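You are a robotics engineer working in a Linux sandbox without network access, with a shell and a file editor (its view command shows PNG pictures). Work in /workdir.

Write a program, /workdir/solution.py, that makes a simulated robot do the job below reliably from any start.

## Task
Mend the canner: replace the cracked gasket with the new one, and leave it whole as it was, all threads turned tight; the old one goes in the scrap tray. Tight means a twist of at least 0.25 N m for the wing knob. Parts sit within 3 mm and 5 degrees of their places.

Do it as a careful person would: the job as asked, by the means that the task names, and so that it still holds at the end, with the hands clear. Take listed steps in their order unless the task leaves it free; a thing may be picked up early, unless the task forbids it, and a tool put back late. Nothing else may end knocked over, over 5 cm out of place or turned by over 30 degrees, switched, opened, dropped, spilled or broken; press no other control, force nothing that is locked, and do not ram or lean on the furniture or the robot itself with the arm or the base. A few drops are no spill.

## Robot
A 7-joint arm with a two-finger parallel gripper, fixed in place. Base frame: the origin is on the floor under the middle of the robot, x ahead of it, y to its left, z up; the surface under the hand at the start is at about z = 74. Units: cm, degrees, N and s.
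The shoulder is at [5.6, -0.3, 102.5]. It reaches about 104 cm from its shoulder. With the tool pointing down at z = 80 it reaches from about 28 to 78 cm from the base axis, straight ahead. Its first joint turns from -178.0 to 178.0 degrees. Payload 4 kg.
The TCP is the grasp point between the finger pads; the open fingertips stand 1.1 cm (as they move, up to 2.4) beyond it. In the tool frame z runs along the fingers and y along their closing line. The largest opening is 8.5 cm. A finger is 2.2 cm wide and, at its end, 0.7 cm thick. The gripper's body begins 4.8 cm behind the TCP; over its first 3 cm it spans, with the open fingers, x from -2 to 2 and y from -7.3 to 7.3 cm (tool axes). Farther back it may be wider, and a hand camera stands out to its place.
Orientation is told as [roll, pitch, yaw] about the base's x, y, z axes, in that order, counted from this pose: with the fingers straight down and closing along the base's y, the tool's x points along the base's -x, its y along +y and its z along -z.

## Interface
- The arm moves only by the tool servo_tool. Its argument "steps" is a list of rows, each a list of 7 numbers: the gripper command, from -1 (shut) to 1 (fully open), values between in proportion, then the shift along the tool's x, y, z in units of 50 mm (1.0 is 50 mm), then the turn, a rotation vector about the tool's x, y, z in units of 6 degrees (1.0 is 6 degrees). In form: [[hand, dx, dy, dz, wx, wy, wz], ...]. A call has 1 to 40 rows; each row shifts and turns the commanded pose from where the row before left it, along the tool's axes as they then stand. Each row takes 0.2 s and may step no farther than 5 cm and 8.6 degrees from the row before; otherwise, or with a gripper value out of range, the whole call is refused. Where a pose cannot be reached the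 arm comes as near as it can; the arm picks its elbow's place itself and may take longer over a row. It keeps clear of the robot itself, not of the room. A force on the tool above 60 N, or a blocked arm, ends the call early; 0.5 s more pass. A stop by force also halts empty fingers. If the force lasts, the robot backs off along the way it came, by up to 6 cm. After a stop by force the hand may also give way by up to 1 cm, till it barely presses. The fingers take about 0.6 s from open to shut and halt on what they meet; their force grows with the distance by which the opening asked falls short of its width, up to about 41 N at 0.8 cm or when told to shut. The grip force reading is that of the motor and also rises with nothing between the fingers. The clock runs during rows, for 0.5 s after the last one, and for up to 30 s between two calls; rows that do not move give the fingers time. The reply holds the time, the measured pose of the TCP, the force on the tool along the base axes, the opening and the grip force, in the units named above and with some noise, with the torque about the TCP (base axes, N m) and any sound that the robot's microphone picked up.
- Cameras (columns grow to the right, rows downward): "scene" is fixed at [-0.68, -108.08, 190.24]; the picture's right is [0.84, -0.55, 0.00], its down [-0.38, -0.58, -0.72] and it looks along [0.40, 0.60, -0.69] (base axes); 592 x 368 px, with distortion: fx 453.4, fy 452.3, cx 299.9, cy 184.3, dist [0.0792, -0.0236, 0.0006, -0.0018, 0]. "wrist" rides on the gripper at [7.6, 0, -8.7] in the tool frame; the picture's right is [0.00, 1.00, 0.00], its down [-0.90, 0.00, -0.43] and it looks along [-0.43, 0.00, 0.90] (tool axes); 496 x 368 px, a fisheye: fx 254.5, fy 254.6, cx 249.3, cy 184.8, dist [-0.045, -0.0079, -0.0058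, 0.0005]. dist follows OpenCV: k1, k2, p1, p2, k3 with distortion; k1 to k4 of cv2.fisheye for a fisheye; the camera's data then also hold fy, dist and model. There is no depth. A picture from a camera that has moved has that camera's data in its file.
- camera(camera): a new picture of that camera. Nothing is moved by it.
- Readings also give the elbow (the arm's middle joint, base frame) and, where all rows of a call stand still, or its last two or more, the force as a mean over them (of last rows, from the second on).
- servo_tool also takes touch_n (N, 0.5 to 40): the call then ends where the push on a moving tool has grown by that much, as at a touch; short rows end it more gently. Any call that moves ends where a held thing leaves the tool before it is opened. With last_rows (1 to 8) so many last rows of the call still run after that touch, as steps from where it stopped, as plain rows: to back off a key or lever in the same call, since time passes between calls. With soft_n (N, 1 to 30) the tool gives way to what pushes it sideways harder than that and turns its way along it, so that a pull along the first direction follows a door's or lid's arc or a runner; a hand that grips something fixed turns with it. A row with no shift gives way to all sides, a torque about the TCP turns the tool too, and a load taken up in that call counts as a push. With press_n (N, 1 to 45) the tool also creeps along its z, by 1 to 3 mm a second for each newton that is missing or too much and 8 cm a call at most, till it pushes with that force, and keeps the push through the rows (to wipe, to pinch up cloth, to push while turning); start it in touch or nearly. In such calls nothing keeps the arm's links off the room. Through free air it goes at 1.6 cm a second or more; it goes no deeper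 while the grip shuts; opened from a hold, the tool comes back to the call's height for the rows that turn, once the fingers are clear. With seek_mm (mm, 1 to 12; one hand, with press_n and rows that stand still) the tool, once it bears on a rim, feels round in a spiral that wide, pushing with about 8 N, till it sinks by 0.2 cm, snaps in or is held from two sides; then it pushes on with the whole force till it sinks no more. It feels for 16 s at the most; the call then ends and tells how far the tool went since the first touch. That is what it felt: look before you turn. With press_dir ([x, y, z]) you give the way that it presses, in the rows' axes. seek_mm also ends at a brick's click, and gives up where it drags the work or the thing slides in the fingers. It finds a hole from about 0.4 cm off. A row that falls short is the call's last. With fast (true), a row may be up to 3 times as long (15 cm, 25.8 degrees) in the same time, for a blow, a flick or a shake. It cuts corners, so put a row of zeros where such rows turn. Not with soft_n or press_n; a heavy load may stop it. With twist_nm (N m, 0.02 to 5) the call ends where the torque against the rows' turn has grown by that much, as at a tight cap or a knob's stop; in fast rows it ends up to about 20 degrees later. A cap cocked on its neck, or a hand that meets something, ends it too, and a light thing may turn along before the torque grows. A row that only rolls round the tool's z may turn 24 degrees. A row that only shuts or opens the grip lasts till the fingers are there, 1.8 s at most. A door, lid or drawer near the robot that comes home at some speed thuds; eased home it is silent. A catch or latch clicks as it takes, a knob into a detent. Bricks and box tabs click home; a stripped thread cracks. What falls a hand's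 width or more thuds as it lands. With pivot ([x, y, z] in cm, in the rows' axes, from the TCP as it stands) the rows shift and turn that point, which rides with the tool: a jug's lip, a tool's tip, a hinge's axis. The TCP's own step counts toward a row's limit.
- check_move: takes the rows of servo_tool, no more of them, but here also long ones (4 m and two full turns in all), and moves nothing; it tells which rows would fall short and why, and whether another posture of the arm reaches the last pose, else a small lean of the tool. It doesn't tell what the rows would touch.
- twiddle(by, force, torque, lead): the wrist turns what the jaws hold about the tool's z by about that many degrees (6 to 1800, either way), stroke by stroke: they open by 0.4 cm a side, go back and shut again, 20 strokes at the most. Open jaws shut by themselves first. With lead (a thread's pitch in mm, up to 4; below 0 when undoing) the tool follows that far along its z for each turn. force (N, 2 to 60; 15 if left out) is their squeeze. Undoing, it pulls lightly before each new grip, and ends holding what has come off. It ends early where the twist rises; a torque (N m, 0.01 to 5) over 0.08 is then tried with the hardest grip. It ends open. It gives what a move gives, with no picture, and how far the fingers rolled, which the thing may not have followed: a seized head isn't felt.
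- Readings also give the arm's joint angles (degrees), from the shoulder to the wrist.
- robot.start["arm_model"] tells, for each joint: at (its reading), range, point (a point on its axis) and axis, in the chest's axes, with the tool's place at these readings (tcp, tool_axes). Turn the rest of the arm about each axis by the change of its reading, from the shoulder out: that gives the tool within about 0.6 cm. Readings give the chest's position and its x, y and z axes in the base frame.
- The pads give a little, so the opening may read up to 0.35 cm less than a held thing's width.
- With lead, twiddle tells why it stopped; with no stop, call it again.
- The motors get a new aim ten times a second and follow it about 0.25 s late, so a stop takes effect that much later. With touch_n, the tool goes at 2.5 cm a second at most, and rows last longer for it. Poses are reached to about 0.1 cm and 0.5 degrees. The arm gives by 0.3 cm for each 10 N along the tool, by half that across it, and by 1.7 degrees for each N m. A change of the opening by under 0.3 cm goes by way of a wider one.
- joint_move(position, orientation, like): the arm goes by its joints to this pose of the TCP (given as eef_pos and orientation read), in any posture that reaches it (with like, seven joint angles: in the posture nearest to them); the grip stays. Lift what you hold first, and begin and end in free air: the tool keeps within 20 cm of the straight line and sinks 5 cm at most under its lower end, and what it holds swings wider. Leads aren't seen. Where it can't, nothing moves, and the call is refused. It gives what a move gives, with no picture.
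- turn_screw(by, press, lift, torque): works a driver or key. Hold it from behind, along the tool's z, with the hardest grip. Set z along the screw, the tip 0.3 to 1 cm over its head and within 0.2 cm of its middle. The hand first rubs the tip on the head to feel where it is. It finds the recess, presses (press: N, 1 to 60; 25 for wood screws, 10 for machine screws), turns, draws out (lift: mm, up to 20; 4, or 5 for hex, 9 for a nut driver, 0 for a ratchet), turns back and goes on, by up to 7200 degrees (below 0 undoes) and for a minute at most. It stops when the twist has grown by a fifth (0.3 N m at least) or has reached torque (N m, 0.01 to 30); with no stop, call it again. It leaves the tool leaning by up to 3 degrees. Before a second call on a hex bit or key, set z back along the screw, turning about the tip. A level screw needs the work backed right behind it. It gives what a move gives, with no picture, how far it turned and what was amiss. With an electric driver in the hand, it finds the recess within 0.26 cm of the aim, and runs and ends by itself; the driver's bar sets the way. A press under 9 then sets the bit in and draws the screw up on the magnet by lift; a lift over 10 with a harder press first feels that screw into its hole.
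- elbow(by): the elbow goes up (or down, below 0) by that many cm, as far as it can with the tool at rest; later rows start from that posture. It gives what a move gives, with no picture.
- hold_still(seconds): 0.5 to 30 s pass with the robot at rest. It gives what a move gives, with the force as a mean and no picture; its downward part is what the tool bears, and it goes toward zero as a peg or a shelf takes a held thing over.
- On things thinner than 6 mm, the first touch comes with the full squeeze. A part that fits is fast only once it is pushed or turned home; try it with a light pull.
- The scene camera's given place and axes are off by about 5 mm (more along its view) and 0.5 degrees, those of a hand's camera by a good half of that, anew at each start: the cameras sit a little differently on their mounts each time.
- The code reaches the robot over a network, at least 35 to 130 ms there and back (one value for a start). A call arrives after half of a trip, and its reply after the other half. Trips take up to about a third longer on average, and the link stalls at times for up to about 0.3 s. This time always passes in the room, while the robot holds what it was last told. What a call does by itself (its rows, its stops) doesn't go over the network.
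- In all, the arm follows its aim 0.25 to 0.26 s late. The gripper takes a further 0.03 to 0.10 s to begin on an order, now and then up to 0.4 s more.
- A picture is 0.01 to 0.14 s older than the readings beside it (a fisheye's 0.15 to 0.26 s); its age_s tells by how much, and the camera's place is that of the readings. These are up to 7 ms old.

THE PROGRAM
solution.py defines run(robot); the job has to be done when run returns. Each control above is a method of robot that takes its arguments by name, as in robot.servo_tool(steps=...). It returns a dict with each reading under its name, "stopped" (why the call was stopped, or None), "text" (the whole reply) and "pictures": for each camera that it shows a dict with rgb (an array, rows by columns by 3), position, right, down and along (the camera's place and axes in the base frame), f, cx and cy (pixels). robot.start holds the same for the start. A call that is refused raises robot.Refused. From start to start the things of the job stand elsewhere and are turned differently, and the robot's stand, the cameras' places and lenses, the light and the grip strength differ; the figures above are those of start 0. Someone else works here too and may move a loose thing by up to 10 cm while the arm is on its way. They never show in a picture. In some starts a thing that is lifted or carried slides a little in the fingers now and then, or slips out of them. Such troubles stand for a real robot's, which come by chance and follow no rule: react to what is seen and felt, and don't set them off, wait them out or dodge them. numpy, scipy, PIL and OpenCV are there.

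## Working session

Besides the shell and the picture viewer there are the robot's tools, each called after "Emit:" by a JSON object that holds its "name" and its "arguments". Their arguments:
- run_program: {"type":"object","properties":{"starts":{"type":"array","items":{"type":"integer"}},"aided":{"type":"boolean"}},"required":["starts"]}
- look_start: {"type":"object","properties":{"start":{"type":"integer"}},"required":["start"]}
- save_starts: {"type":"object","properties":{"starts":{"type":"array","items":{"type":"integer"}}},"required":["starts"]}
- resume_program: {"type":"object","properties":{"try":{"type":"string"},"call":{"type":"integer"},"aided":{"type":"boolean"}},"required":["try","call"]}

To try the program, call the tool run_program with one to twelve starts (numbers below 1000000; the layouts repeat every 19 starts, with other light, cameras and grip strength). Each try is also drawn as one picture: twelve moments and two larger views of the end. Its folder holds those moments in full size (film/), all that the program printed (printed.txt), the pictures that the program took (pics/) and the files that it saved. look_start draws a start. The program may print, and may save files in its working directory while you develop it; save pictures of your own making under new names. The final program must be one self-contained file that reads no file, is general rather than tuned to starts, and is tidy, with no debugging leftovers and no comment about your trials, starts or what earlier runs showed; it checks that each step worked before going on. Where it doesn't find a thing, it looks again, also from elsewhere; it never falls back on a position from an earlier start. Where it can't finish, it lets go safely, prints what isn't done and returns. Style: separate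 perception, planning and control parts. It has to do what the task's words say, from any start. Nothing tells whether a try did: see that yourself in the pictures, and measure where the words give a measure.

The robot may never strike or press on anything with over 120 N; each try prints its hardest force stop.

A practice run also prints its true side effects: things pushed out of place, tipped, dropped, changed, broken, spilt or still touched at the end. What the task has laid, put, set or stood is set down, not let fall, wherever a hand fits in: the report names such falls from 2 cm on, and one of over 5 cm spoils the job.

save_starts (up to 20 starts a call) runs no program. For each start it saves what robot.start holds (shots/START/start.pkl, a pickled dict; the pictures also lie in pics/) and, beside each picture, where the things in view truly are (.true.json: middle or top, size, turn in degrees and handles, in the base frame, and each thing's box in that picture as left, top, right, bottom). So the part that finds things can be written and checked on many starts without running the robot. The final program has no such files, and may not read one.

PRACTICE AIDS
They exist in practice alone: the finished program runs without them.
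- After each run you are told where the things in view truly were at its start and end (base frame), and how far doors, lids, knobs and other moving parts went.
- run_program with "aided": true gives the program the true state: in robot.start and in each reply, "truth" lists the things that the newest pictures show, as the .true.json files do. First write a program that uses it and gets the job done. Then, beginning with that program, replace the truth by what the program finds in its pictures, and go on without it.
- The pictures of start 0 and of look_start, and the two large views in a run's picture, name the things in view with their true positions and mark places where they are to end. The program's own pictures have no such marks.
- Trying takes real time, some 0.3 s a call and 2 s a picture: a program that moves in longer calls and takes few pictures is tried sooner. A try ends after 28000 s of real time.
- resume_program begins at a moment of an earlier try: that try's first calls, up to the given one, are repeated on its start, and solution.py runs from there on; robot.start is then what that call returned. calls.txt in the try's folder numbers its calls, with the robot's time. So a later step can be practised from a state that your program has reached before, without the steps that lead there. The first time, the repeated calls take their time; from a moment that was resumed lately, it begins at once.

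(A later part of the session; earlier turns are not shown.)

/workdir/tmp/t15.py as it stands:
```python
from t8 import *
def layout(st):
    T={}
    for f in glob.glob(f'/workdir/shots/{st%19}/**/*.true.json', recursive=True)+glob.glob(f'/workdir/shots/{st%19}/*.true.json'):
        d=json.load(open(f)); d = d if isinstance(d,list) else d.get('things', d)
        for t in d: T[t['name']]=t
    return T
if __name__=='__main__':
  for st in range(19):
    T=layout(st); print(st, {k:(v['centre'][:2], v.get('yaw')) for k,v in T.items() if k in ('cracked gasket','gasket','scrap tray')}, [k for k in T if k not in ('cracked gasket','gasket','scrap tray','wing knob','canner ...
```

```bash
cd /workdir && cat src/f_arm.py src/g_bench.py
```

```text
# =============================================================================
# Control: the arm
# =============================================================================

ROWS_PER_CALL, SHIFT_UNIT, TURN_UNIT, FULL_OPENING = 40, 5.0, 6.0, 8.5
MOST_TURN = 7.5     # in one row
SHUT = 0.0


def tool_step(before, after):
    """The shift and the turn, along the tool's axes, from one pose to the next."""
    axes = axes_of(before) @ TOOL_DOWN
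    turn = Rotation.from_matrix(axes.T @ axes_of(after) @ TOOL_DOWN).as_rotvec(degrees=True)
    return axes.T @ (after - before)[:3], turn


def rows_for(change, stride, turn):
    return max(1, int(np.ceil(max(np.linalg.norm(change[:3]) / stride, np.linalg.norm(change[3:]) / turn) - 1e-6)))


class Motion:
    """Rows for servo_tool, built on from a commanded pose and opening."""

    def __init__(self, pose, opening):
        self.pose, self.opening = pose, opening
        self.rows, self.aims = [], []

    def step(self, pose):
        shift, turn = tool_step(self.pose, pose)
        row = np.concatenate([[2 * self.opening / FULL_OPENING - 1], shift / SHIFT_UNIT, turn / TURN_UNIT])
        self.rows.append(np.round(row, 6).tolist())
        self.aims.append((pose, self.opening))
        self.pose = pose
        return self

    def wait(self):
        return self.step(self.pose)

    def fingers(self, opening):
        self.opening = opening
        return self.wait()

    def roll(self, angle, per_row=22.5):
        count = int(np.ceil(abs(angle) / per_row - 1e-6))
        for _ in range(count):
            self.step(turned(self.pose, angle / count))
        return self

    def by(self, change, stride=0.5, turn=MOST_TURN):
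        """An even move."""
        count = rows_for(change, stride, turn)
        for _ in range(count):
            self.step(self.pose + change / count)
        return self

    def up(self, dz, stride=0.5):
        return self.by(raised(np.zeros(6), dz), stride)

    def to(self, pose, stride=3.8, turn=MOST_TURN):
        """A straight move that starts and ends gently; the hand leans where it couldn't reach upright."""
        start, change = self.pose, leaning_out(pose) - self.pose
        if np.abs(np.delete(change, 3)).max() < 1e-3:
            return self.roll(change[3], 2.5 * turn)
        lengths = np.array([0.5] + [1.0] * rows_for(change, 1.2 * stride, 1.2 * turn) + [0.5])
        for part in np.cumsum(lengths) / lengths.sum():
            self.by(leaning_out(start + part * change) - self.pose, 1.2 * stride, MOST_TURN)
        return self


class Arm:
    """Runs motions and keeps the commanded pose (aim) and the latest readings."""

    def __init__(self, robot):
        self.robot, self.optics = robot, Optics()
        self._note(robot.start)
        self.aim, self.asked_opening = self.pose, min(self.opening, FULL_OPENING)

    def _note(self, reply):
        position = np.array(reply["eef_pos"], float)
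        axes = Rotation.from_euler("xyz", reply["orientation"], degrees=True).as_matrix()
        self.joints, self.elbow = reply["joint angles"], np.array(reply["elbow"], float)
        self.pose = pose_of(position, axes, azimuth(position) + 180 + self.joints[6])
        self.opening = reply["opening"]
        self.pull = -(reply.get("mean force") or reply["wrist_force"])[2]

    def motion(self):
        return Motion(self.aim, self.asked_opening)

    def run(self, motion, **options):
        """Carries out a motion. Tells whether it ended early on what the options ask for."""
        for first in range(0, len(motion.rows), ROWS_PER_CALL):
            rows = motion.rows[first:first + ROWS_PER_CALL]
            reply = self.robot.servo_tool(steps=rows, **options)
            self._note(reply)
            self.aim, self.asked_opening = motion.aims[first + len(rows) - 1]
            stopped = reply["stopped"] or ""
            short = any(key.startswith("out of reach") for key in reply)
            astray = np.abs(self.aim - self.pose) > [2, 2, 2, 8, 8, 8]
            if stopped or short or astray.any() or "press_n" in options:
                self.aim = self.pose
            if "left the tool" in stopped:
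                raise Dropped()
            if "blocked" in stopped or "limit" in stopped:
                raise Trouble(f"the arm met something ({stopped})")
            if short:
                raise FellShort("a pose is out of the arm's reach")
            if stopped:
                return True
        return False

    def swing(self, pose):
        """Goes by the joints to a pose high above the table, in the posture with most play in each joint."""
        pose = leaning_out(pose)
        angles = Rotation.from_matrix(axes_of(pose)).as_euler("xyz", degrees=True)
        posture = [azimuth(pose), 20, 0, 70, 0, 85, pose[3] - azimuth(pose) - 180]
        reply = self.robot.joint_move(position=pose[:3].tolist(), orientation=angles.tolist(),
                                      like=np.round(posture, 1).tolist())
        self._note(reply)
        if reply["stopped"]:
            self.aim = self.pose
            raise Trouble(f"the arm met something ({reply['stopped']})")
        self.aim = turned(pose, 360 * np.round((self.pose[3] - pose[3]) / 360))

    @property
    def is_wound_up(self):
        """Whether the first joint points far from the hand, so that it may run into its end."""
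        return abs(self.joints[0] - azimuth(self.pose)) > 75

    def raise_elbow(self):
        """Brings back an elbow that has wandered to one side."""
        if abs((self.elbow - SHOULDER) @ heading(azimuth(self.pose) + 90)) > 16:
            self._note(self.robot.elbow(by=20))

    def follow(self, poses, opening=None, stride=3.8, turn=MOST_TURN):
        motion = self.motion()
        if opening is not None:
            motion.opening = opening
        for pose in poses:
            if not np.allclose(leaning_out(pose), motion.pose, atol=0.02):
                motion.to(pose, stride, turn).wait()
        self.run(motion.wait())

    def settle(self, pose, tolerance=0.07, tries=3):
        """Takes out what friction in the joints leaves between the hand and a pose."""
        for _ in range(tries):
            error = pose - self.pose
            if np.linalg.norm(error[:3]) < tolerance and abs(error[3]) < 0.25:
                return
            self.run(self.motion().by(np.clip(error, -1, 1) * [0.7, 0.7, 0.7, 1, 0, 0]))

    def fingers(self, opening):
        self.run(self.motion().fingers(opening))

    def lower(self, z, touch, stride=0.3):
        """Goes down to a height. Tells whether it touched something on the way."""
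        return self.run(self.motion().up(z - self.pose[2], stride), touch_n=touch)

    def look(self):
        return View(self.robot.camera(camera="wrist")["pictures"]["wrist"], self.optics, self.pose, self.opening)


# =============================================================================
# Control: looking for things and handling them
# =============================================================================

# For each kind: the opening before taking it, its width between the pads, the touch that sets it down
# and the opening that lets it go.
Handling = namedtuple("Handling", "opening widths touch release")
HANDLING = dict(lid=Handling(5.0, (1.8, 2.6), 5.0, 5.0),
                gasket=Handling(3.0, (0.6, 1.4), 3.0, 2.4),
                knob=Handling(4.8, (1.9, 2.7), 2.0, 4.5))
SURVEY_HEIGHT, SURVEY_LEAN, VIEW_DISTANCE, LOWEST_VIEW = 120.0, -25.0, 15.3, 101.0
TABLE_MIDDLE = pose_at((55, 0), TABLE)


class Bench:
    """Moves the hand among the things and keeps the scene up to date."""

    def __init__(self, robot):
        self.arm = Arm(robot)
        self.things = {}        # their poses, by name
        self.scene = None
        self.overview = []      # the pictures of the last survey
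        self.views = []         # the pictures in which a thing was last located
        self.load = None        # the name of the thing in the fingers
        self._hold = None       # its pose and the hand's at one moment

    # --- looking ---

    def sweep(self, variant=0):
        """Pictures of the whole table from high up; each variant takes them from other places."""
        x, shift = ((46, 0), (42, 8), (50, -7))[variant % 3]
        self.rise(FULL_OPENING)
        views = []
        for y in sorted(np.array([-32, -11, 10, 31]) + shift, reverse=bool(self.arm.pose[1] > 0)):
            self.arm.swing(np.array([x, y, SURVEY_HEIGHT, 180, 0, SURVEY_LEAN]))
            views.append(self.arm.look())
        return views

    def finder(self, name):
        if kind_of(name) == "knob":
            others = [discs_at(kind_of(other), pose) for other, pose in self.things.items()
                      if other != name and kind_of(other) in ("knob", "lid", "pot")]
            return partial(find_loose_knob, taken=np.vstack(others))
        return {"lid": find_lid, "pot": find_open_pot, "tray": find_tray, "old gasket": find_old_gasket,
                "new gasket": partial(find_gasket, COLOURS["new gasket"])}[name]

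    def survey(self):
        """Finds the things that lie on the table, and maps the free room."""
        first = not self.things
        missing = ["lid", "new gasket", "tray"] if first else [n for n, p in self.things.items() if p[2] < RIM - 5]
        for attempt in range(3):
            self.overview = self.sweep(attempt)
            if first:
                self.arm.optics.balance(self.overview)
            for name in list(missing):
                areas = [(self.things[name], 2), (self.things[name], 14)] if name in self.things else []
                for near, reach in areas + [(TABLE_MIDDLE, 75)]:
                    pose = self.finder(name)(self.overview, near, reach)
                    if pose is not None:
                        self.things[name] = pose
                        missing.remove(name)
                        break
            if not missing:
                break
        if first and missing:
            raise Trouble(f"the {missing[0]} can't be found")
        self.things.setdefault("pot", raised(self.things["lid"], -RING_HEIGHT))
        self.map_table()

    def map_table(self):
        flat = [discs_at(kind_of(name), pose)[:, :3] for name, pose in self.things.items() if pose[2] < RIM - 5]
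        grid = grid_of((10, 110), (-85, 85), 1.0)
        self.scene = Scene(grid, bare_table(self.overview, grid, self.things["pot"], np.vstack(flat)), self.things)

    def views_over(self, place, z, turns=(0,)):
        pose = plan_viewpoint(self.scene, place, z)
        views = []
        for turn in sorted(turns, key=lambda angle: abs(pose[3] + angle - self.arm.aim[3])):
            self.go(turned(pose, turn), FULL_OPENING if self.load is None else None)
            views.append(self.arm.look())
        return views

    def locate(self, name, turns=(0,)):
        """Looks at a thing from above, where it was last seen, and failing that from elsewhere."""
        things, find = self.things, self.finder(name)
        for attempt in attempts(5, f"the {name} can't be found"):
            near = things[name]
            self.views = self.views_over(near, max(near[2] + VIEW_DISTANCE, LOWEST_VIEW), np.add(turns, 25 * (attempt % 2)))
            for reach in (2, 14):
                pose = find(self.views, near, reach)
                if pose is not None:
                    break
            seen_well = pose is not None and gap(pose, near) < 5
            if pose is None:
                pose = find(self.sweep(attempt), pose_at(TABLE_MIDDLE, TABLE, near[3]), 75)
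            if pose is not None:
                things[name] = pose
            if seen_well:
                return pose

    def locate_canner(self, calibrate=False):
        """The pose of the pot, from its lid."""
        lid = self.locate("lid", (-90, 90))
        if abs(lid[2] - LID_SEAT) > 1:
            raise Trouble("the lid isn't on the pot")
        if calibrate:
            more = self.views_over(lid, lid[2] + 12, (30,)) + self.views_over(lid, lid[2] + 21, (-30,))
            self.things["lid"] = lid = calibrate_camera(self.views + more, lid)
        self.things["pot"] = raised(lid, -RING_HEIGHT)
        return self.things["pot"]

    # --- handling ---

    @property
    def load_pose(self):
        return carried(*self._hold, self.arm.pose)

    def hand_for(self, pose):
        """The hand's pose that puts the load at a pose."""
        thing, hand = self._hold
        return carried(hand, thing, pose)

    def rise(self, opening=None):
        with suppress(FellShort):
            self.arm.follow([raised(self.arm.aim, shortfall(self.arm.aim[2], HIGH))], opening)

    def go(self, pose, opening=None):
        """Takes the hand, and its load, clear of all things to a pose."""
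        for attempt in attempts(3, "the arm can't reach a place"):
            if self.load is None and (attempt or self.arm.is_wound_up or self.arm.aim[2] >= HIGH):
                self.rise()
                self.arm.swing(raised(pose, shortfall(pose[2], HIGH)))
            else:
                self.arm.raise_elbow()
            with suppress(FellShort):
                if self.load is None:
                    return self.arm.follow(plan_way(self.scene, self.arm.aim, pose), opening)
                way = plan_way(self.scene, self.arm.aim, pose, (self.load, self.load_pose))
                return self.arm.follow(way, stride=2.8, turn=6.0)

    def close_in(self, hand, opening, hover=4.5):
        """Brings the open fingers down to a grip. Tells whether they got there untouched."""
        above = raised(hand, hover)
        self.go(above, opening)
        if self.arm.run(self.arm.motion().to(hand, stride=0.6), touch_n=6):
            self.arm.follow([above])
            return False
        self.arm.settle(hand, tries=2)
        return True

    def take(self, name, hand):
        """Grips a thing. Tells whether the fingers have it."""
        handling = HANDLING[kind_of(name)]
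        if not self.close_in(hand, handling.opening):
            return False
        self.arm.fingers(SHUT)
        if not handling.widths[0] < self.arm.opening < handling.widths[1]:
            self.let_go(max(handling.opening, min(self.arm.opening + 1.5, FULL_OPENING)))
            return False
        self.hold(name, self.things[name])
        return True

    def hold(self, name, pose):
        self.load, self._hold = name, (pose, self.arm.pose)

    def lift(self, height):
        self.arm.run(self.arm.motion().up(0.6, 0.3).up(height - 0.6, 1.0).wait())
        self.check_grip()

    def check_grip(self):
        if self.arm.opening < 0.4:
            raise Dropped()

    def look_at_load(self):
        """Measures how the load lies in the fingers. Returns how far it has slid."""
        self.check_grip()
        expected = self.load_pose
        pose = find_held(self.load, self.arm.look(), expected)
        if pose is None:
            return np.inf
        self.hold(self.load, pose)
        return np.linalg.norm((pose - expected)[:3])

    def bring(self, pose):
        """Carries the load to a pose in the air, allowing for how it lies in the fingers."""
        self.go(self.hand_for(raised(pose, 1.0)))
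        self.look_at_load()
        self.arm.follow([self.hand_for(pose)], stride=1.0)
        self.arm.settle(self.hand_for(pose))

    def set_down(self, z):
        """Lowers the load till it bears. Returns how far above the height z it then stands."""
        touch = HANDLING[kind_of(self.load)].touch
        self.arm.lower(self.arm.pose[2] + z - 0.7 - self.load_pose[2], touch, stride=0.2)
        self.check_grip()
        return self.load_pose[2] - z

    def put(self, pose):
        """Sets the load down at a pose and lets it go."""
        self.bring(raised(pose, 1.0))
        self.set_down(pose[2])
        name, rest = self.load, self.load_pose
        self.let_go(HANDLING[kind_of(name)].release)
        self.things[name] = pose_at(rest, pose[2], rest[3])

    def let_go(self, opening):
        self.load = None
        self.arm.run(self.arm.motion().fingers(opening).up(4.5, 1.2).wait())

    def lose_load(self):
        """After a slip the thing is to be sought below the hand."""
        if self.load is not None:
            self.things[self.load] = pose_at(self.load_pose, TABLE, self.load_pose[3])
        self.let_go(HANDLING["knob"].release)
```

```bash
cd /workdir && cat src/h_knobs.py src/i_job.py; cat build.sh; cat tmp/trace.py; cat tmp/lg.sh; cat tmp/t31.py
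```

```text
# =============================================================================
# Control: the wing knobs
# =============================================================================

STROKE_OPENING = 6.4        # the fingers pass round the wings
STROKE_FROM, STROKE_TO = 90, 270    # the hand's yaw, counted from the arm's direction
SNUG, TIGHT = 0.15, 0.40    # N m
THREAD_TURNS = (STUD_TOP - 0.1 - KNOB_SEAT) / PITCH


class Stud:
    """Runs a wing knob up and down one stud, half a turn at a stroke."""

    def __init__(self, bench, place):
        self.bench, self.arm = bench, bench.arm
        self.place = pose_at(place, KNOB_SEAT)
        self.low, self.high = azimuth(place) + STROKE_FROM, azimuth(place) + STROKE_TO

    def _reach_round_knob(self, middle):
        """Finds the seated knob and puts the open fingers beside its hub, at a yaw near middle."""
        hand = pose_at(self.place, KNOB_SEAT + KNOB_GRIP, facing(self.place, self.bench.things["pot"][3], middle=middle))
        for attempt in attempts(4, "the hand can't get at a knob"):
            self.bench.go(turned(raised(hand, 4.5), 30 * (attempt % 2)), STROKE_OPENING)
            knob = find_knob_on_stud(self.arm.look(), self.place)
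            if knob is not None:
                hand = pose_at(knob, hand[2], facing(knob, knob[3], middle=middle))
                if self.bench.close_in(hand, STROKE_OPENING):
                    return

    def _is_on_thread(self):
        """Pulls lightly at the knob in the fingers."""
        for _ in range(6):
            self.arm.run(self.arm.motion().up(0.15).wait().wait())
            if self.arm.pull > 2.0:
                return True
        return False

    def _regrip(self, axis, z, yaw):
        """Opens the fingers and swings them round the wings to the start of a stroke."""
        motion = self.arm.motion().fingers(STROKE_OPENING)
        self.arm.run(motion.by(pose_at(axis, z, motion.pose[3]) - motion.pose).roll(yaw - motion.pose[3]))

    def unscrew(self):
        """Ends with the knob in the fingers, off the thread. Returns its pose."""
        self._reach_round_knob(middle=STROKE_FROM + 45)
        axis, turns = self.arm.aim, 0.0
        for stroke in attempts(24, "a knob won't come off its stud"):
            angle = self.high - self.arm.aim[3]
            self.arm.run(self.arm.motion().fingers(SHUT).roll(angle, 22.5 if stroke else 9.0))
            if self.arm.opening < 0.4:
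                raise Trouble("the fingers have missed a knob")
            turns += angle / 360
            if turns > THREAD_TURNS - 2.5 and not self._is_on_thread():
                return raised(self.arm.pose, -KNOB_GRIP)
            self._regrip(axis, axis[2] + PITCH * min(turns, THREAD_TURNS), self.low)

    def start_thread(self, feel):
        """Sets the knob in the fingers on the stud and turns it. Tells whether the thread has taken."""
        bench, arm = self.bench, self.arm
        angle = 280 if feel else 200
        skew = bench.load_pose[3] - arm.pose[3]
        bench.bring(pose_at(self.place, STUD_TOP + 0.5, (self.low + self.high + angle) / 2 + skew))
        bench.set_down(STUD_TOP)
        if feel:
            arm.run(arm.motion().wait().wait(), press_n=8, seek_mm=6)
        knob, hand = bench.load_pose, arm.aim
        motion = arm.motion()
        for part in np.linspace(0, angle, angle // 8 + 1)[1:]:
            motion.step(carried(hand, pose_at(knob, 0), pose_at(knob, 0, -part)))
        arm.run(motion, press_n=4)
        if not self._is_on_thread():
            bench.lift(1.5)
            return False
        self.place, bench.load = pose_at(bench.load_pose, KNOB_SEAT), None
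        return True

    def run_down(self):
        """Turns the started knob till it is snug."""
        turns = 0.5
        for _ in attempts(24, "a knob won't come down to its seat"):
            start = self.high + 20 - (self.high + 20 - self.arm.pose[3]) % 180
            self._regrip(self.place, KNOB_SEAT + KNOB_GRIP + PITCH * max(THREAD_TURNS - turns, 0), start)
            resisted = self.arm.run(self.arm.motion().fingers(SHUT).roll(self.low - start), twist_nm=SNUG)
            turns += (start - self.arm.pose[3]) / 360
            if resisted and turns > THREAD_TURNS - 1.5:
                return self.bench.let_go(STROKE_OPENING)

    def tighten(self):
        for _ in attempts(6, "a knob doesn't get tight"):
            self._reach_round_knob(middle=STROKE_TO - 60)
            self.arm.fingers(SHUT)
            gripped = self.arm.opening > HUB_RADIUS
            tight = gripped and self.arm.run(self.arm.motion().roll(-80, 4.0), twist_nm=TIGHT)
            self.bench.let_go(STROKE_OPENING)
            if tight:
                return


# =============================================================================
# The job
# =============================================================================

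KNOBS = ("first knob", "second knob", "third knob")


class Job:
    def __init__(self, robot):
        self.bench = Bench(robot)
        self.arm, self.things = self.bench.arm, self.bench.things
        self.home = self.home_views = None
        self.steps = [("draw the canner within reach", self.draw_canner_near),
                      ("take the knobs off", self.take_knobs_off),
                      ("set the lid aside", self.set_lid_aside),
                      ("put the old gasket in the scrap tray", self.scrap_old_gasket),
                      ("lay the new gasket on the pot", self.fit_new_gasket),
                      ("put the lid back on", self.fit_lid),
                      ("screw the knobs back on", self.fit_knobs),
                      ("tighten the knobs", self.tighten_knobs),
                      ("slide the canner back to its place", self.return_canner)]

    @property
    def scene(self):
        return self.bench.scene

    @contextmanager
    def minding_slips(self):
        """A slip ends the try at hand; the next one starts by looking for the thing."""
        try:
            yield
        except Dropped:
            self.bench.lose_load()

    # --- the canner ---

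    def slide_canner(self, goal, tolerance):
        """Slides the closed canner by its handle. Tells whether it stands within tolerance of the goal."""
        for attempt in range(4):
            pot = self.things["pot"]
            goal = turned(goal, 360 * np.round((pot[3] - goal[3]) / 360))
            if gap(pot, goal) < tolerance and abs(pot[3] - goal[3]) < 6 * tolerance:
                return True
            way = plan_slide(self.scene, goal)
            if way is None:
                return False
            hands = plan_handle_grip([raised(pose, RING_HEIGHT) for pose in [pot] + way])
            with self.minding_slips():
                if self.bench.take("lid", hands[0]):
                    self.bench.load = None
                    self.drag(hands)
            self.things["lid"] = pose_at(self.arm.pose, LID_SEAT, pot[3] + self.arm.pose[3] - hands[0, 3])
            self.things["pot"] = raised(self.things["lid"], -RING_HEIGHT)
            self.bench.locate_canner()
        return False

    def drag(self, hands):
        motion = self.arm.motion().up(0.4).wait()
        self.arm.run(motion)
        motion = self.arm.motion()
        for hand in hands[1:]:
            motion.to(raised(hand, 0.4), stride=1.0, turn=2.0)
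        if not self.arm.run(motion, touch_n=25):
            self.arm.settle(pose_at(hands[-1], self.arm.pose[2], hands[-1, 3]), tolerance=0.1, tries=2)
        self.arm.run(self.arm.motion().up(-0.4))
        self.bench.let_go(HANDLING["lid"].release)

    def draw_canner_near(self):
        self.bench.survey()
        self.home, self.home_views = self.bench.locate_canner(calibrate=True), self.bench.views
        self.bench.map_table()
        for _ in attempts(3, "the canner can't be brought within reach"):
            work = plan_work_place(self.scene)
            if work is None:
                self.clear_gasket_away()
            elif self.slide_canner(work, tolerance=0.9):
                break
            self.bench.survey()
        self.bench.locate_canner(calibrate=True)

    def return_canner(self):
        seen = find_lid(self.home_views, raised(self.home, RING_HEIGHT), 2, (LID_SEAT,))
        home = self.home if seen is None else raised(seen, -RING_HEIGHT)
        self.bench.survey()
        self.bench.locate_canner()
        if not self.slide_canner(home, tolerance=0.25) and gap(self.things["pot"], home) > 2:
            raise Trouble("the canner can't be slid back")

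    # --- the knobs ---

    def stud(self, index):
        return Stud(self.bench, studs_of(self.bench.locate_canner())[index])

    def take_knobs_off(self):
        self.bench.survey()
        for index, name in enumerate(KNOBS):
            stud = self.stud(index)
            lid_rest = plan_lid_rest(self.scene)[0]
            rest = plan_knob_rest(self.scene.imagining({"resting lid": lid_rest}), name, stud.place)
            if rest is None:
                raise Trouble("there is no room for a knob")
            self.bench.hold(name, stud.unscrew())
            with self.minding_slips():
                self.bench.lift(2.0)
                self.bench.put(rest)
            self.bench.locate(name)

    def fetch_knob(self, name):
        """Tells whether the knob is in the fingers, lifted."""
        hand = plan_knob_grip(self.scene, name, self.bench.locate(name))
        self.bench.go(raised(hand, 4.5), HANDLING["knob"].opening)
        knob = self.bench.finder(name)([self.arm.look()], self.things[name], 1.5)
        if knob is None:
            return False
        self.things[name] = knob
        if not self.bench.take(name, plan_knob_grip(self.scene, name, knob)):
            return False
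        self.bench.lift(3.5)
        return True

    def fit_knobs(self):
        for index, name in enumerate(KNOBS):
            stud, misses = self.stud(index), 0
            for _ in attempts(7, f"the {name} won't go on its stud"):
                with self.minding_slips():
                    if self.bench.load or self.fetch_knob(name):
                        if stud.start_thread(feel=misses > 0):
                            break
                        misses += 1
            del self.things[name]
            stud.run_down()

    def tighten_knobs(self):
        for place in studs_of(self.bench.locate_canner()):
            Stud(self.bench, place).tighten()

    # --- the lid ---

    def set_lid_aside(self):
        self.bench.survey()
        self.bench.locate_canner()
        for _ in attempts(4, "the lid can't be set aside"):
            lid = self.things["lid"]
            if lid[2] < RIM:
                break
            rest = plan_lid_rest(self.scene)[0]
            if rest is None:
                raise Trouble("there is no room for the lid")
            with self.minding_slips():
                if self.bench.take("lid", plan_handle_grip([lid, turned(rest, 360 * np.round((lid[3] - rest[3]) / 360))])[0]):
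                    self.bench.lift(3.0)
                    self.bench.put(turned(rest, 360 * np.round((lid[3] - rest[3]) / 360)))
            self.bench.locate("lid")
        self.things["old gasket"] = self.bench.locate("pot", (-90, 90))

    def fit_lid(self):
        for attempt in attempts(5, "the lid won't go over the studs"):
            pot = self.bench.locate("pot", (-90, 90))
            lid = self.bench.locate("lid")
            seat = pose_at(pot, LID_SEAT, lid[3] + wrap(pot[3] - lid[3]))
            with self.minding_slips():
                if self.bench.take("lid", plan_handle_grip([lid, seat])[0]):
                    self.bench.lift(2.0)
                    if self.lower_lid(seat):
                        self.bench.let_go(HANDLING["lid"].release)
                        self.things["lid"] = seat
                        return
                    self.bench.put(lid)

    def lower_lid(self, seat):
        """Tells whether the lid has gone over the studs and down on the gasket."""
        for feel in (False, True, True):
            self.bench.bring(raised(seat, STUD_TOP + 0.5 - LID_SEAT))
            height = self.bench.set_down(LID_SEAT)
            if height > 0.5 and feel:
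                self.arm.run(self.arm.motion().wait().wait(), press_n=8, seek_mm=4)
                height = self.bench.load_pose[2] - LID_SEAT
            if height < 0.5:
                return True
            self.bench.lift(STUD_TOP + 1.5 - self.bench.load_pose[2] + 0.6)
        return False

    # --- the gaskets ---

    def move_gasket(self, name, goal):
        hand, laid = plan_gasket_move(self.scene, name, goal)
        on_table = self.things[name][2] < RIM - 5
        with self.minding_slips():
            if self.bench.take(name, hand):
                self.bench.lift(3.6 if on_table else 1.5)
                if on_table:
                    self.arm.run(self.arm.motion().by(plan_escape(self.scene, name, self.bench.load_pose), stride=1.5))
                self.bench.put(laid)

    def clear_gasket_away(self):
        self.bench.locate("new gasket")
        rest = plan_gasket_rest(self.scene)
        if rest is None:
            raise Trouble("there is no room to work on the canner")
        self.move_gasket("new gasket", rest)

    def scrap_old_gasket(self):
        for _ in attempts(5, "the old gasket can't be laid in the tray"):
            tray = self.bench.locate("tray")
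            gasket = self.bench.locate("old gasket")
            if gasket[2] < RIM - 5 and gap(gasket, tray) < TRAY_HALF - RING_OUTER:
                break
            self.move_gasket("old gasket", raised(tray, TRAY_FLOOR))
        del self.things["old gasket"]

    def fit_new_gasket(self):
        name = "new gasket"
        for attempt in attempts(6, "the new gasket won't lie true on the pot"):
            pot = self.bench.locate("pot", (-90, 90))
            gasket = find_gasket(COLOURS[name], self.bench.views, pot, 5, (RIM,))
            if gasket is not None and gap(gasket, pot) < 0.14 + 0.025 * attempt:
                break
            self.things[name] = self.bench.locate(name) if gasket is None else gasket
            self.move_gasket(name, pot)
        del self.things[name]

    # --- the whole ---

    def perform(self):
        while self.steps:
            self.steps[0][1]()
            self.steps.pop(0)

    def withdraw(self):
        """Sets down what is held and takes the hand clear."""
        if self.bench.load is not None:
            self.arm.lower(TABLE + 2.5, touch=4, stride=0.5)
        self.bench.let_go(min(self.arm.opening + 2.5, FULL_OPENING))
        self.bench.rise()


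def run(robot):
    job = Job(robot)
    try:
        job.perform()
        print("The gasket is replaced, the knobs are tight and the canner is back in its place.")
    except (Trouble, Dropped, robot.Refused) as trouble:
        print(f"Stopped: {trouble}. Not done: {'; '.join(name for name, _ in job.steps)}.")
    try:
        job.withdraw()
    except (Trouble, Dropped, robot.Refused) as trouble:
        print(f"The hand couldn't withdraw: {trouble}.")
#!/bin/bash
# build.sh [dev [extra file]]
cd /workdir
cat src/[a-z]_*.py > solution.py
if [ "$1" = dev ]; then cat tmp/trace.py >> solution.py; [ -n "$2" ] && cat "$2" >> solution.py; fi
python3 -c "import ast,sys; ast.parse(open('solution.py').read())" && wc -l solution.py


# ---------------- development tracing (not part of the final program) ----------------
import builtins, faulthandler, os, pickle, time, traceback
np.set_printoptions(precision=2, suppress=True, linewidth=250)
_log = open('log.txt', 'w', buffering=1)
_S = dict(n=0, truth=[], last=None, depth=0, pics=0, job=None)
def log(*a): builtins.print(*a, file=_log)
def _fmt(x):
    if isinstance(x, np.ndarray): return np.array2string(x, separator=',').replace(' ', '').replace('\n', '') if x.size <= 18 else f'array{x.shape}'
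    if isinstance(x, (float, np.floating)): return f'{x:.2f}'
    if isinstance(x, View): return f'v{x.number}'
    if isinstance(x, Fit): return f'Fit({_fmt(x.pose)} sup={x.support:.2f})'
    if isinstance(x, (Outline, Patch)): return type(x).__name__
    if isinstance(x, (list, tuple)): return '[' + ' '.join(_fmt(y) for y in x[:6]) + ']'
    if isinstance(x, (str, int, bool, np.bool_, type(None))): return str(x)
    return '.'
def _brief(r):
    ab = {'clock': 't', 'eef_pos': 'p', 'orientation': 'o', 'wrist_force': 'F', 'mean force': 'mF', 'ft_torque': 'T', 'opening': 'w', 'finger_force': 'g'}
    s = ' '.join(f'{ab[k]}={str(r[k]).replace(" ", "")}' for k in ab if r.get(k) is not None)
    for k in r:
        if 'sound' in k or 'heard' in k or 'since' in k: s += f' {k}={r[k]}'
        if k.startswith('out of reach'): s += f' SHORT<{r[k]}>'
    s += ' j=' + str([round(a) for a in r['joint angles']]).replace(' ', '')
    return s + (f' STOP<{r["stopped"][:75]}>' if r.get('stopped') else '')
def _truth(r):
    out = []
    for t in r.get('truth') or []:
        if 'centre' in t:
            c = np.array(t['centre'], float)
            if t['name'] in ('canner lid', 'canner pot'): c = c - 1.5 * heading(t['yaw'] + 90.0)
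            out.append(f"{t['name'].split()[-1][:4] if t['name'] != 'cracked gasket' else 'old'}({c[0]:.1f},{c[1]:.1f},{t['foot_top_z'][0]},{t['yaw']:.0f}{',T' + str(t['tilt']) if t.get('tilt') else ''})")
    return ' '.join(out)
class _Robot:
    def __init__(s, robot):
        s._r, s.Refused = robot, robot.Refused
        s.start = robot.start if 'eef_pos' in robot.start else robot.hold_still(seconds=0.5)
        _S['last'] = s.start; _S['keys'] = set(s.start); _S['tr'] = ''
    def __getattr__(s, name):
        def call(**kw):
            faulthandler.dump_traceback_later(400, exit=True, file=_log)
            r = getattr(s._r, name)(**kw)
            _S['n'] += 1
            if name == 'camera':
                _S['pics'] += 1
                pic = dict(r['pictures'][kw['camera']]); pic.pop('rgb')
                _S['pic'] = dict(r, state={k: v for k, v in _S['last'].items() if k != 'truth'})
            else: _S['last'] = r
            new = set(r) - _S['keys']; _S['keys'] |= new
            log(f"{'  ' * _S['depth']}#{_S['n']}", f"v{_S['pics']}" if name == 'camera' else f"{name[:2]}{len(kw.get('steps', []))}",
                *[f'{k}={v}' for k, v in kw.items() if k not in ('steps', 'camera', 'position', 'orientation', 'like')], _brief(r) if name != 'camera' else '', ('NEW ' + str(new)) if new else '')
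            t = _truth(r)
            if t and (name == 'camera' or r.get('stopped')): log(f"{'  ' * _S['depth']}   TRUE", t)
            return r
        return call
def _traced(f, label, quiet=False):
    def g(*a, **k):
        if not quiet: log(f"{'  ' * _S['depth']}> {label}", *[_fmt(x) for x in a if _fmt(x) != '.'], *[f'{n}={_fmt(x)}' for n, x in k.items()])
        _S['depth'] += not quiet; t0 = time.process_time()
        try: r = f(*a, **k)
        except BaseException as e:
            _S['depth'] -= not quiet; log(f"{'  ' * _S['depth']}! {label}: {type(e).__name__} {e}"); raise
        _S['depth'] -= not quiet
        if quiet: log(f"{'  ' * _S['depth']}= {label}", *[_fmt(x) for x in a if _fmt(x) != '.' and 'Patch' not in _fmt(x)][:(1 if label == 'fit_knob' else 4)], '->', _fmt(r), f'({time.process_time() - t0:.1f}s)' if time.process_time() - t0 > 0.5 else '')
        elif r is not None: log(f"{'  ' * _S['depth']}< {label}", _fmt(r))
        return r
    return g
for _n in ('search', 'fit_outline', 'fit_knob', 'plan_work_place', 'plan_knob_rest', 'plan_gasket_move', 'plan_gasket_rest', 'plan_escape', 'plan_knob_grip'):
    globals()[_n] = _traced(globals()[_n], _n, True)
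for _c, _skip in ((Job, ('perform', 'minding_slips')), (Stud, ('_regrip',)), (Bench, ('go', 'finder', 'hand_for', 'hold', 'check_grip', 'views_over', 'sweep', 'rise', 'map_table'))):
    for _n, _f in list(vars(_c).items()):
        if callable(_f) and _n not in _skip and _n != '__init__': setattr(_c, _n, _traced(_f, _n))
_look = Arm.look
def _look_saving(self):
    v = _look(self); v.number = _S['pics']
    pickle.dump(dict(_S['pic'], mount=self.optics.mount, gains=self.optics.gains), open(f"v{v.number}.pkl", 'wb'))
    return v
Arm.look = _look_saving
_calibrate = calibrate_camera
def calibrate_camera(views, lid):
    r = _calibrate(views, lid); log('MOUNT', views[0].optics.mount, 'gains', views[0].optics.gains); return r
def _perform(self):
    _S['job'] = self
    while self.steps:
        log(f"STEP {self.steps[0][0]} at call {_S['n']} t={_S['last']['clock']}")
        if self.scene is not None:
            for v in self.home_views + self.bench.views: v._maps = {}
            pickle.dump(dict(left=len(self.steps), things=self.things, maps=(self.scene.grid, self.scene._footing, self.scene._strangers), optics=vars(self.arm.optics), aim=self.arm.aim,
                             home=self.home, home_views=[v.number for v in self.home_views]), open(f"state{_S['n']}.pkl", 'wb'))
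        self.steps[0][1]()
        self.steps.pop(0)
Job.perform = _perform
_run = run
def run(robot):
    faulthandler.dump_traceback_later(400, exit=True, file=_log)
    try: _run(_Robot(robot))
    except BaseException:
        log(traceback.format_exc()); raise
    finally: faulthandler.cancel_dump_traceback_later()
    log('END', 'left', [n for n, _ in _S['job'].steps], 't', _S['last']['clock'], 'calls', _S['n'], 'pics', _S['pics'])
#!/bin/bash
# lg.sh run from to : compact log between two patterns
sed -n "/$2/,/$3/p" /workdir/runs/$1/log.txt | grep -v "= search" | sed -e 's/ F=\[[^]]*\]\( mF\)/\1/; s/^ *//; s/ j=\[[^]]*\]//; s/STOP<stopped in row \([0-9]*\): \(.\{0,32\}\)[^>]*>/STOP<\1 \2>/; s/ NEW {.*//' | cut -c1-${W:-210}
import sys; sys.path.insert(0,'tmp')
from dev import *
def load(run,n):
    r=pickle.load(open(f'/workdir/runs/{run}/v{n}.pkl','rb')); o=Optics(); o.mount=r['mount']; o.gains=r['gains']
    return V(f'{run}/v{n}',o)
if __name__=='__main__':
    vs=[load(sys.argv[1],n) for n in sys.argv[2:]]
    save([v.map('rgb') for v in vs],3)
```

```bash
cd /workdir && ls runs/019* | head -40; W=200 tmp/lg.sh 019_start2 'STEP put the lid back' 'STEP screw' | head -120
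```

```text
runs/019_start0:
calls.txt
film
film.png
log.txt
pics
printed.txt
solution.py
state44.pkl
v1.pkl
v10.pkl
v11.pkl
v12.pkl
v13.pkl
v14.pkl
v15.pkl
v16.pkl
v17.pkl
v18.pkl
v19.pkl
v2.pkl
v20.pkl
v21.pkl
v22.pkl
v23.pkl
v24.pkl
v25.pkl
v26.pkl
v27.pkl
v28.pkl
v29.pkl
v3.pkl
v30.pkl
v31.pkl
v32.pkl
v33.pkl
v34.pkl
v35.pkl
v36.pkl
v37.pkl
STEP put the lid back on at call 313 t=783.8
> fit_lid
> locate pot [-90 90]
#314 el0 by=20 t=786.6 p=[48.1,30.95,102.7] o=[-0.3,-0.3,-54.1] F=[-0.1,0.5,0.2] T=[0.01,-0.04,-0.01] w=8.49 g=0.1 SHORT<row 1> 
#315 se1 t=787.4 p=[48.11,30.94,102.7] o=[-0.3,-0.3,-54.1] mF=[-0.14,-0.15,-0.38] T=[0.01,0.0,-0.03] w=8.49 g=0.0 
#316 v59  
TRUE pot(48.1,30.8,74.0,-94) gask(48.1,30.7,87.5,-153) lid(66.9,8.1,74.0,-94) knob(32.0,51.0,74.0,-67) knob(29.9,41.1,74.0,-67) knob(52.0,-11.0,74.0,158) old(39.3,-43.6,74.4,-164)
#317 se40 t=796.2 p=[48.11,30.94,102.72] o=[0.3,0.2,142.2] F=[-0.7,-0.7,0.6] T=[-0.02,-0.04,0.01] w=8.49 g=0.1 
#318 se6 t=798.0 p=[48.12,30.93,102.71] o=[0.3,0.2,126.2] mF=[-0.23,0.23,-0.04] T=[0.04,0.0,0.01] w=8.49 g=0.2 
#319 v60  
TRUE pot(48.1,30.8,74.0,-94) gask(48.1,30.7,87.5,-153) lid(66.9,8.1,74.0,-94) knob(32.0,51.0,74.0,-67) knob(29.9,41.1,74.0,-67) knob(52.0,-11.0,74.0,158) old(39.3,-43.6,74.4,-164)
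= fit_outline [v59 v60] Outline [48.1,30.34,87.5,-94.68,0.,0.] [1 1 0 4 0 0] -> Fit([48.1,30.75,87.5,-94.68,0.,0.] sup=0.89) 
< locate [48.1,30.75,87.5,-94.68,0.,0.]
> locate lid
#320 se22 t=803.3 p=[66.91,8.22,101.06] o=[0.5,-0.2,-172.4] mF=[-0.09,0.03,-0.19] T=[0.02,0.02,-0.02] w=8.49 g=0.1 
#321 v61  
TRUE pot(48.1,30.8,74.0,-94) gask(48.1,30.7,87.5,-153) lid(66.9,8.1,74.0,-94) knob(32.0,51.0,74.0,-67) knob(29.9,41.1,74.0,-67) knob(52.0,-11.0,74.0,158) old(39.3,-43.6,74.4,-164)
= fit_outline [v61] Outline [67.31,8.,74.,-94.51,0.,0.] [1 1 0 4 0 0] -> Fit([66.91,8.03,74.,-94.55,0.,0.] sup=1.00) 
< locate [66.91,8.03,74.,-94.55,0.,0.]
> take lid [66.91,8.03,81.05,265.45,0.,0.]
> close_in [66.91,8.03,81.05,265.45,0.,0.] 5.00
#322 se29 t=810.4 p=[66.96,8.11,85.6] o=[0.0,-0.4,-94.7] mF=[0.14,-0.01,-0.08] T=[-0.01,0.01,0.04] w=5.01 g=0.0 
#323 se9 touch_n=6 t=812.9 p=[66.87,8.03,81.14] o=[0.0,-0.4,-94.7] F=[-0.1,-0.1,0.3] T=[0.01,0.0,-0.01] w=5.01 g=0.1 
#324 se1 t=813.8 p=[66.88,8.02,81.03] o=[0.1,-0.4,-94.1] F=[-0.3,-0.2,0.4] T=[-0.03,0.0,0.01] w=5.01 g=0.0 
#325 se1 t=814.6 p=[66.89,8.05,81.04] o=[0.0,-0.4,-94.7] F=[0.2,-0.1,0.1] T=[-0.02,0.01,0.04] w=5.01 g=0.0 
< close_in True
#326 se1 t=815.8 p=[66.94,8.1,81.08] o=[0.1,-0.4,-94.7] mF=[-0.03,0.24,-0.08] T=[0.0,-0.02,0.0] w=0.02 g=20.4 
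> let_go 5.00
#327 se6 t=818.1 p=[66.91,8.14,85.58] o=[0.1,-0.4,-94.7] F=[0.5,-0.8,0.7] T=[0.01,-0.02,0.02] w=4.96 g=0.0 
< take False
> locate pot [-90 90]
#328 se18 t=822.3 p=[48.09,30.98,102.7] o=[-0.3,-0.3,-53.8] mF=[-0.15,0.43,0.06] T=[-0.02,0.0,-0.03] w=8.53 g=0.1 
#329 v62  
TRUE pot(48.1,30.8,74.0,-94) gask(48.1,30.7,87.5,-153) lid(60.4,8.2,74.0,-90) knob(32.0,51.0,74.0,-67) knob(29.9,41.1,74.0,-67) knob(52.0,-11.0,74.0,158) old(39.3,-43.6,74.4,-164)
#330 se12 t=826.2 p=[48.09,30.94,102.7] o=[0.3,0.2,125.9] mF=[-0.25,-0.18,0.47] T=[0.01,0.01,0.02] w=8.53 g=0.0 
#331 v63  
TRUE pot(48.1,30.8,74.0,-94) gask(48.1,30.7,87.5,-153) lid(60.4,8.2,74.0,-90) knob(32.0,51.0,74.0,-67) knob(29.9,41.1,74.0,-67) knob(52.0,-11.0,74.0,158) old(39.3,-43.6,74.4,-164)
= fit_outline [v62 v63] Outline [48.1,30.35,87.5,-94.68,0.,0.] [1 1 0 4 0 0] -> Fit([48.08,30.75,87.5,-94.72,0.,0.] sup=0.86) 
< locate [48.08,30.75,87.5,-94.72,0.,0.]
> locate lid
#332 se22 t=831.5 p=[66.9,8.2,101.09] o=[0.4,-0.3,-172.7] mF=[-0.18,-0.07,-0.12] T=[0.0,-0.03,0.01] w=8.53 g=0.0 
#333 v64  
TRUE pot(48.1,30.8,74.0,-94) gask(48.1,30.7,87.5,-153) lid(60.4,8.2,74.0,-90) knob(32.0,51.0,74.0,-67) knob(29.9,41.1,74.0,-67) knob(52.0,-11.0,74.0,158) old(39.3,-43.6,74.4,-164)
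= fit_outline [v64] Outline [60.11,8.43,74.,30.45,0.,0.] [1 1 0 4 0 0] -> Fit([60.34,8.14,74.,29.5,0.,0.] sup=1.00) 
#334 se7 t=835.0 p=[60.39,8.33,101.1] o=[0.5,-0.5,-146.6] mF=[0.01,0.09,0.15] T=[0.03,0.03,0.01] w=8.53 g=0.0 
#335 v65  
TRUE pot(48.1,30.8,74.0,-94) gask(48.1,30.7,87.5,-153) lid(60.4,8.2,74.0,-90) knob(32.0,51.0,74.0,-67) knob(29.9,41.1,74.0,-67) knob(52.0,-11.0,74.0,158) old(39.3,-43.6,74.4,-164)
= fit_outline [v65] Outline [61.14,8.14,74.,-90.5,0.,0.] [1 1 0 4 0 0] -> Fit([60.33,8.11,74.,-90.44,0.,0.] sup=1.00) 
< locate [60.33,8.11,74.,-90.44,0.,0.]
> take lid [60.33,8.11,81.05,269.56,0.,0.]
> close_in [60.33,8.11,81.05,269.56,0.,0.] 5.00
#336 se18 t=839.8 p=[60.19,8.17,85.57] o=[0.0,-0.5,-90.4] mF=[0.02,-0.25,-0.47] T=[-0.02,0.0,-0.02] w=5.04 g=0.1 
#337 se9 touch_n=6 t=842.4 p=[60.32,8.21,81.09] o=[0.0,-0.5,-90.4] F=[-0.1,-0.6,-0.7] T=[0.0,-0.01,-0.01] w=5.04 g=0.0 
#338 se1 t=843.2 p=[60.4,8.14,81.1] o=[0.0,-0.5,-90.4] F=[0.0,-0.3,1.1] T=[0.01,0.0,0.02] w=5.04 g=0.2 
#339 se1 t=844.0 p=[60.31,8.14,81.09] o=[0.1,-0.5,-90.4] F=[1.4,-0.4,-0.5] T=[0.01,0.01,0.04] w=5.04 g=0.0 
< close_in True
#340 se1 t=845.1 p=[60.32,8.14,81.07] o=[0.0,-0.5,-90.4] mF=[-0.01,-0.33,0.04] T=[0.15,-0.09,0.03] w=2.21 g=29.0 
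< take True
> lift 2.00
#341 se5 t=846.9 p=[60.26,8.11,83.0] o=[0.0,-0.5,-90.4] F=[0.2,-0.7,-6.5] T=[-0.01,0.02,0.02] w=2.21 g=29.2 
> lower_lid [48.08,30.75,88.7,-94.72,0.,0.]
> bring [48.08,30.75,91.1,-94.72,0.,0.]
#342 se27 t=853.0 p=[48.09,31.04,99.1] o=[-0.3,-0.8,-94.4] mF=[0.23,-0.51,-4.68] T=[0.26,0.12,0.01] w=2.21 g=28.8 
> look_at_load
#343 v66  
TRUE pot(48.1,30.8,74.0,-94) gask(48.1,30.7,87.5,-153) lid(48.1,31.0,90.3,-94,T7) knob(32.0,51.0,74.0,-67) knob(29.9,41.1,74.0,-67) knob(52.0,-11.0,74.0,158) old(39.3,-43.6,74.4,-164)
= fit_outline [v66] Outline [48.06,30.98,92.03,-94.44,-0.28,0.32] [0.50 0.50 0.20 1 1 1] -> Fit([48.04,30.3,91.99,-94.57,-5.56,1.64] sup=0.89) 
< look_at_load 0.67
#344 se5 t=854.8 p=[47.86,30.98,98.16] o=[1.1,4.1,-94.3] mF=[0.16,0.0,-6.95] T=[-0.05,0.01,0.01] w=2.21 g=28.7 
#345 se1 t=855.6 p=[47.97,30.82,98.23] o=[0.6,4.3,-94.9] F=[0.3,-0.5,-7.1] T=[-0.04,-0.01,0.02] w=2.21 g=28.8 
#346 se1 t=856.5 p=[47.96,30.86,98.21] o=[0.6,4.2,-94.3] F=[0.5,-0.3,-7.0] T=[-0.03,0.02,-0.03] w=2.21 g=28.9 
#347 se1 t=857.3 p=[47.95,30.87,98.21] o=[0.6,4.2,-94.3] F=[0.5,0.6,-6.4] T=[-0.03,0.02,0.01] w=2.21 g=29.6 
> set_down 88.70
#348 se16 touch_n=5.0 t=861.0 p=[47.94,30.61,95.89] o=[0.7,4.5,-94.5] F=[1.4,-0.5,-5.8] T=[0.05,0.03,-0.04] w=2.21 g=29.0 STOP<15 the force on the tool changed by>
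TRUE pot(48.1,30.8,74.0,-94) gask(48.1,30.7,87.5,-153) lid(48.0,30.8,88.6,-94) knob(32.0,51.0,74.0,-67) knob(29.9,41.1,74.0,-67) knob(52.0,-11.0,74.0,158) old(39.3,-43.6,74.4,-164)
< set_down 0.04
< lower_lid True
> let_go 5.00
#349 se6 t=863.1 p=[47.92,30.66,100.38] o=[0.7,4.5,-94.5] F=[0.9,-0.7,-0.2] T=[-0.02,-0.01,-0.01] w=5.05 g=0.1 
STEP screw the knobs back on at call 349 t=863.1
```

```bash
cd /workdir && cat tmp/dev.py; cat tmp/t18.py; ls shots | head -30; ls shots/0 shots/0/*; cat shots/0/pics/*scene*.true.json | head -150
```

```text
import sys, glob, pickle, json, os, time
import numpy as np
np.set_printoptions(precision=2, suppress=True, linewidth=200)
G = {}
for f in sorted(glob.glob('/workdir/src/[a-e]_*.py')): exec(compile(open(f).read(), f, 'exec'), G)
globals().update({k: v for k, v in G.items() if not k.startswith('__')})
def hand_of(s):
    R = Rotation.from_euler('xyz', s['orientation'], degrees=True).as_matrix()
    return pose_of(s['eef_pos'], R, 180)
def V(path, optics):
    r = pickle.load(open(f'/workdir/runs/{path}.pkl', 'rb'))
    pic = r['pictures']['wrist']
    if 'state' in r: h, w = hand_of(r['state']), r['state']['opening']
    else: h, w = hand_from_pic(pic), 8.5
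    v = View(pic, optics, h, w); v.truth = r.get('truth', []); return v
def hand_from_pic(pic):
    A = np.array([pic['right'], pic['down'], pic['along']]); T = np.array([[0, 1, 0], [-0.9032, 0, -0.4293], [-0.4293, 0, 0.9032]])
    R = Rotation.from_matrix(A.T @ T).as_matrix()
    return pose_of(np.array(pic['position']) - R @ [7.6, 0, -8.7], R @ TOOL_DOWN, 180)
def tr(v, name):
    return [np.array([*t['centre'], t['yaw']]) for t in v.truth if t['name'] == name]
def save(ims, cols, path='/workdir/tmp/a.png', sc=1):
    ims = [np.clip(i if i.ndim == 3 else np.dstack([i * 255] * 3), 0, 255).astype(np.uint8) for i in ims]
    h = max(i.shape[0] for i in ims); w = max(i.shape[1] for i in ims)
    ims = [cv2.copyMakeBorder(i, 0, h - i.shape[0], 0, w - i.shape[1], 0) for i in ims]
    while len(ims) % cols: ims.append(ims[0] * 0)
    im = np.vstack([np.hstack(ims[i:i + cols]) for i in range(0, len(ims), cols)])
    if sc != 1: im = cv2.resize(im, None, fx=sc, fy=sc, interpolation=cv2.INTER_AREA if sc < 1 else cv2.INTER_CUBIC)
    cv2.imwrite(path, im[:, :, ::-1])
def classes(v):
    im = np.dstack([v.map('red') * 255 + v.map('yellow') * 230 + v.map('metal') * 170, v.map('yellow') * 230 + v.map('metal') * 170 + v.map('dark') * 60, v.map('blue') * 220 + v.map('metal') * 170])
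    return im * (0.4 + 0.6 * v.clear[..., None])
def outlined(v):
    im = v.map('rgb').copy(); e = cv2.morphologyEx(v.clear, cv2.MORPH_GRADIENT, np.ones((2, 2))) > 0; im[e] = (0, 255, 0); return im
from t15 import *
def paint(sc, extra=()):
    k=4
    im = np.dstack([(sc._footing>0)*120+(sc._strangers<0)*120, (sc._footing>0)*140,(sc._footing>0)*170]).astype(np.uint8)
    im = cv2.resize(im,None,fx=k,fy=k,interpolation=cv2.INTER_NEAREST)
    def px(p): return (int((p[1]-sc.grid[0,0,1]+.5)*k), int((p[0]-sc.grid[0,0,0]+.5)*k))
    col=dict(pot=(255,255,255),lid=(0,255,0),gasket=(255,0,0),knob=(0,0,0),tray=(255,255,0),hand=(255,0,255))
    for n,p in list(sc.things.items())+list(extra):
        for d in discs_at(kind_of(n),p): cv2.circle(im,px(d),int(d[2]*k),col[kind_of(n)] if not n.startswith('home') else (90,90,90),1)
    cv2.circle(im,px(SHOULDER),66*k,(0,0,255),1)
    return im[::-1,::-1]
if __name__=='__main__':
  ims=[]
  for st in (20,21,22,23,25,27,29,30,32,34,35,37):
    o = Optics(); vs=[V(f'008_start{st}/s{i}', o) for i in (1,2,3)]; o.balance(vs)
    g, s = search(vs, TRAY_PATTERN, 74, (50,0), 70, np.arange(0,90,6), cell=0.8)
    r, sr = search(vs, ring_pattern('red'), 74, (50,0), 60, cell=0.5)
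    c, sc = search(vs, LID_PATTERN, LID_SEAT, (62,0), 35, np.arange(0,360,5), cell=0.5)
    pot = raised(c,-1.2); things={'pot':pot,'lid':c,'new gasket':r,'tray':g}
    grid = grid_of((10,110),(-85,85),1.0)
    known = [d[:3] for n in ('tray','new gasket') for d in discs_at(kind_of(n),things[n])]+[(36,-2,7)]
    t0=time.time()
    S = Scene(grid, bare_table(vs, grid, pot, known), things)
    w = plan_work_place(S); t1=time.time()
    if w is None: print(st,'no work place'); ims.append(paint(S)); continue
    way = plan_slide(S,w); rm=S.room('pot',w,('pot','lid'))
    S.things['pot']=w; S.things['lid']=raised(w,1.2)
    l = plan_lid_rest(S)[0]; t2=time.time()
    ex=[('home pot',pot)]
    if l is not None: S.things['lid']=l
    for i in range(3):
        k = plan_knob_rest(S,f'{i} knob',w)
        if k is not None: S.things[f'{i} knob']=k; ex.append(('hand',k))
    gr = ring_grips(r); cost=awkwardness(S,gr,('new gasket',)); ex.append(('hand',gr[cost.argmin()]))
    print(st,'home',pot[:4],'work',w[:4],'via',(way[0]-(pot+w)/2)[:2],'room',round(rm,1),'far',gap(np.array(studs_of(w)),SHOULDER).max().round(1),'lid',None if l is None else (l[:4], S.room('lid',l,('lid',)).round(1)),'grip',cost.min().round(1),round(t1-t0,1),round(t2-t1,1),round(time.time()-t2,1))
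    ims.append(paint(S,ex))
  save(ims,3,sc=0.78)
0
1
10
11
12
13
14
15
16
17
18
2
3
4
5
6
7
8
9
shots/0/start.pkl

shots/0:
pics
start.pkl

shots/0/pics:
000_scene.json
000_scene.png
000_scene.true.json
000_wrist.json
000_wrist.png
000_wrist.true.json
{"time_s": 0.0, "things": [{"name": "canner pot", "centre": [75.1, -3.7, 82.3], "size": [28.8, 26.6, 16.6], "yaw": -66.0, "tilt": 0, "foot_top_z": [74.0, 90.6], "box": [273, 118, 351, 190]}, {"name": "gasket", "centre": [41.5, 3.2, 74.6], "size": [22.6, 22.6, 1.2], "yaw": -163.0, "tilt": 0, "foot_top_z": [74.0, 75.2], "box": [196, 169, 260, 216]}, {"name": "canner lid", "centre": [75.1, -3.7, 92.9], "size": [26.2, 26.7, 8.5], "yaw": -66.0, "tilt": 0, "foot_top_z": [88.7, 97.2], "box": [272, 110, 347, 166]}, {"name": "wing knob", "centre": [85.9, 1.2, 91.0], "size": [5.0, 2.4, 2.8], "yaw": -66.0, "tilt": 0, "foot_top_z": [89.6, 92.4], "box": [327, 112, 339, 122]}, {"name": "wing knob", "centre": [62.8, 3.5, 91.0], "size": [5.0, 2.4, 2.8], "yaw": -66.0, "tilt": 0, "foot_top_z": [89.6, 92.4], "box": [271, 130, 283, 140]}, {"name": "wing knob", "centre": [72.4, -17.7, 91.0], "size": [5.0, 2.4, 2.8], "yaw": -66.0, "tilt": 0, "foot_top_z": [89.6, 92.4], "box": [327, 152, 340, 163]}, {"name": "cracked gasket", "centre": [73.7, -4.3, 88.1], "size": [22.6, 22.6, 1.2], "yaw": -66.0, "tilt": 0, "foot_top_z": [87.5, 88.7], "box": [284, 150, 341, 165]}, {"name": "canner scrap", "top": [42.6, -47.9, 74.4], "size": [26.2, 26.2], "yaw": -90.0}]}
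```

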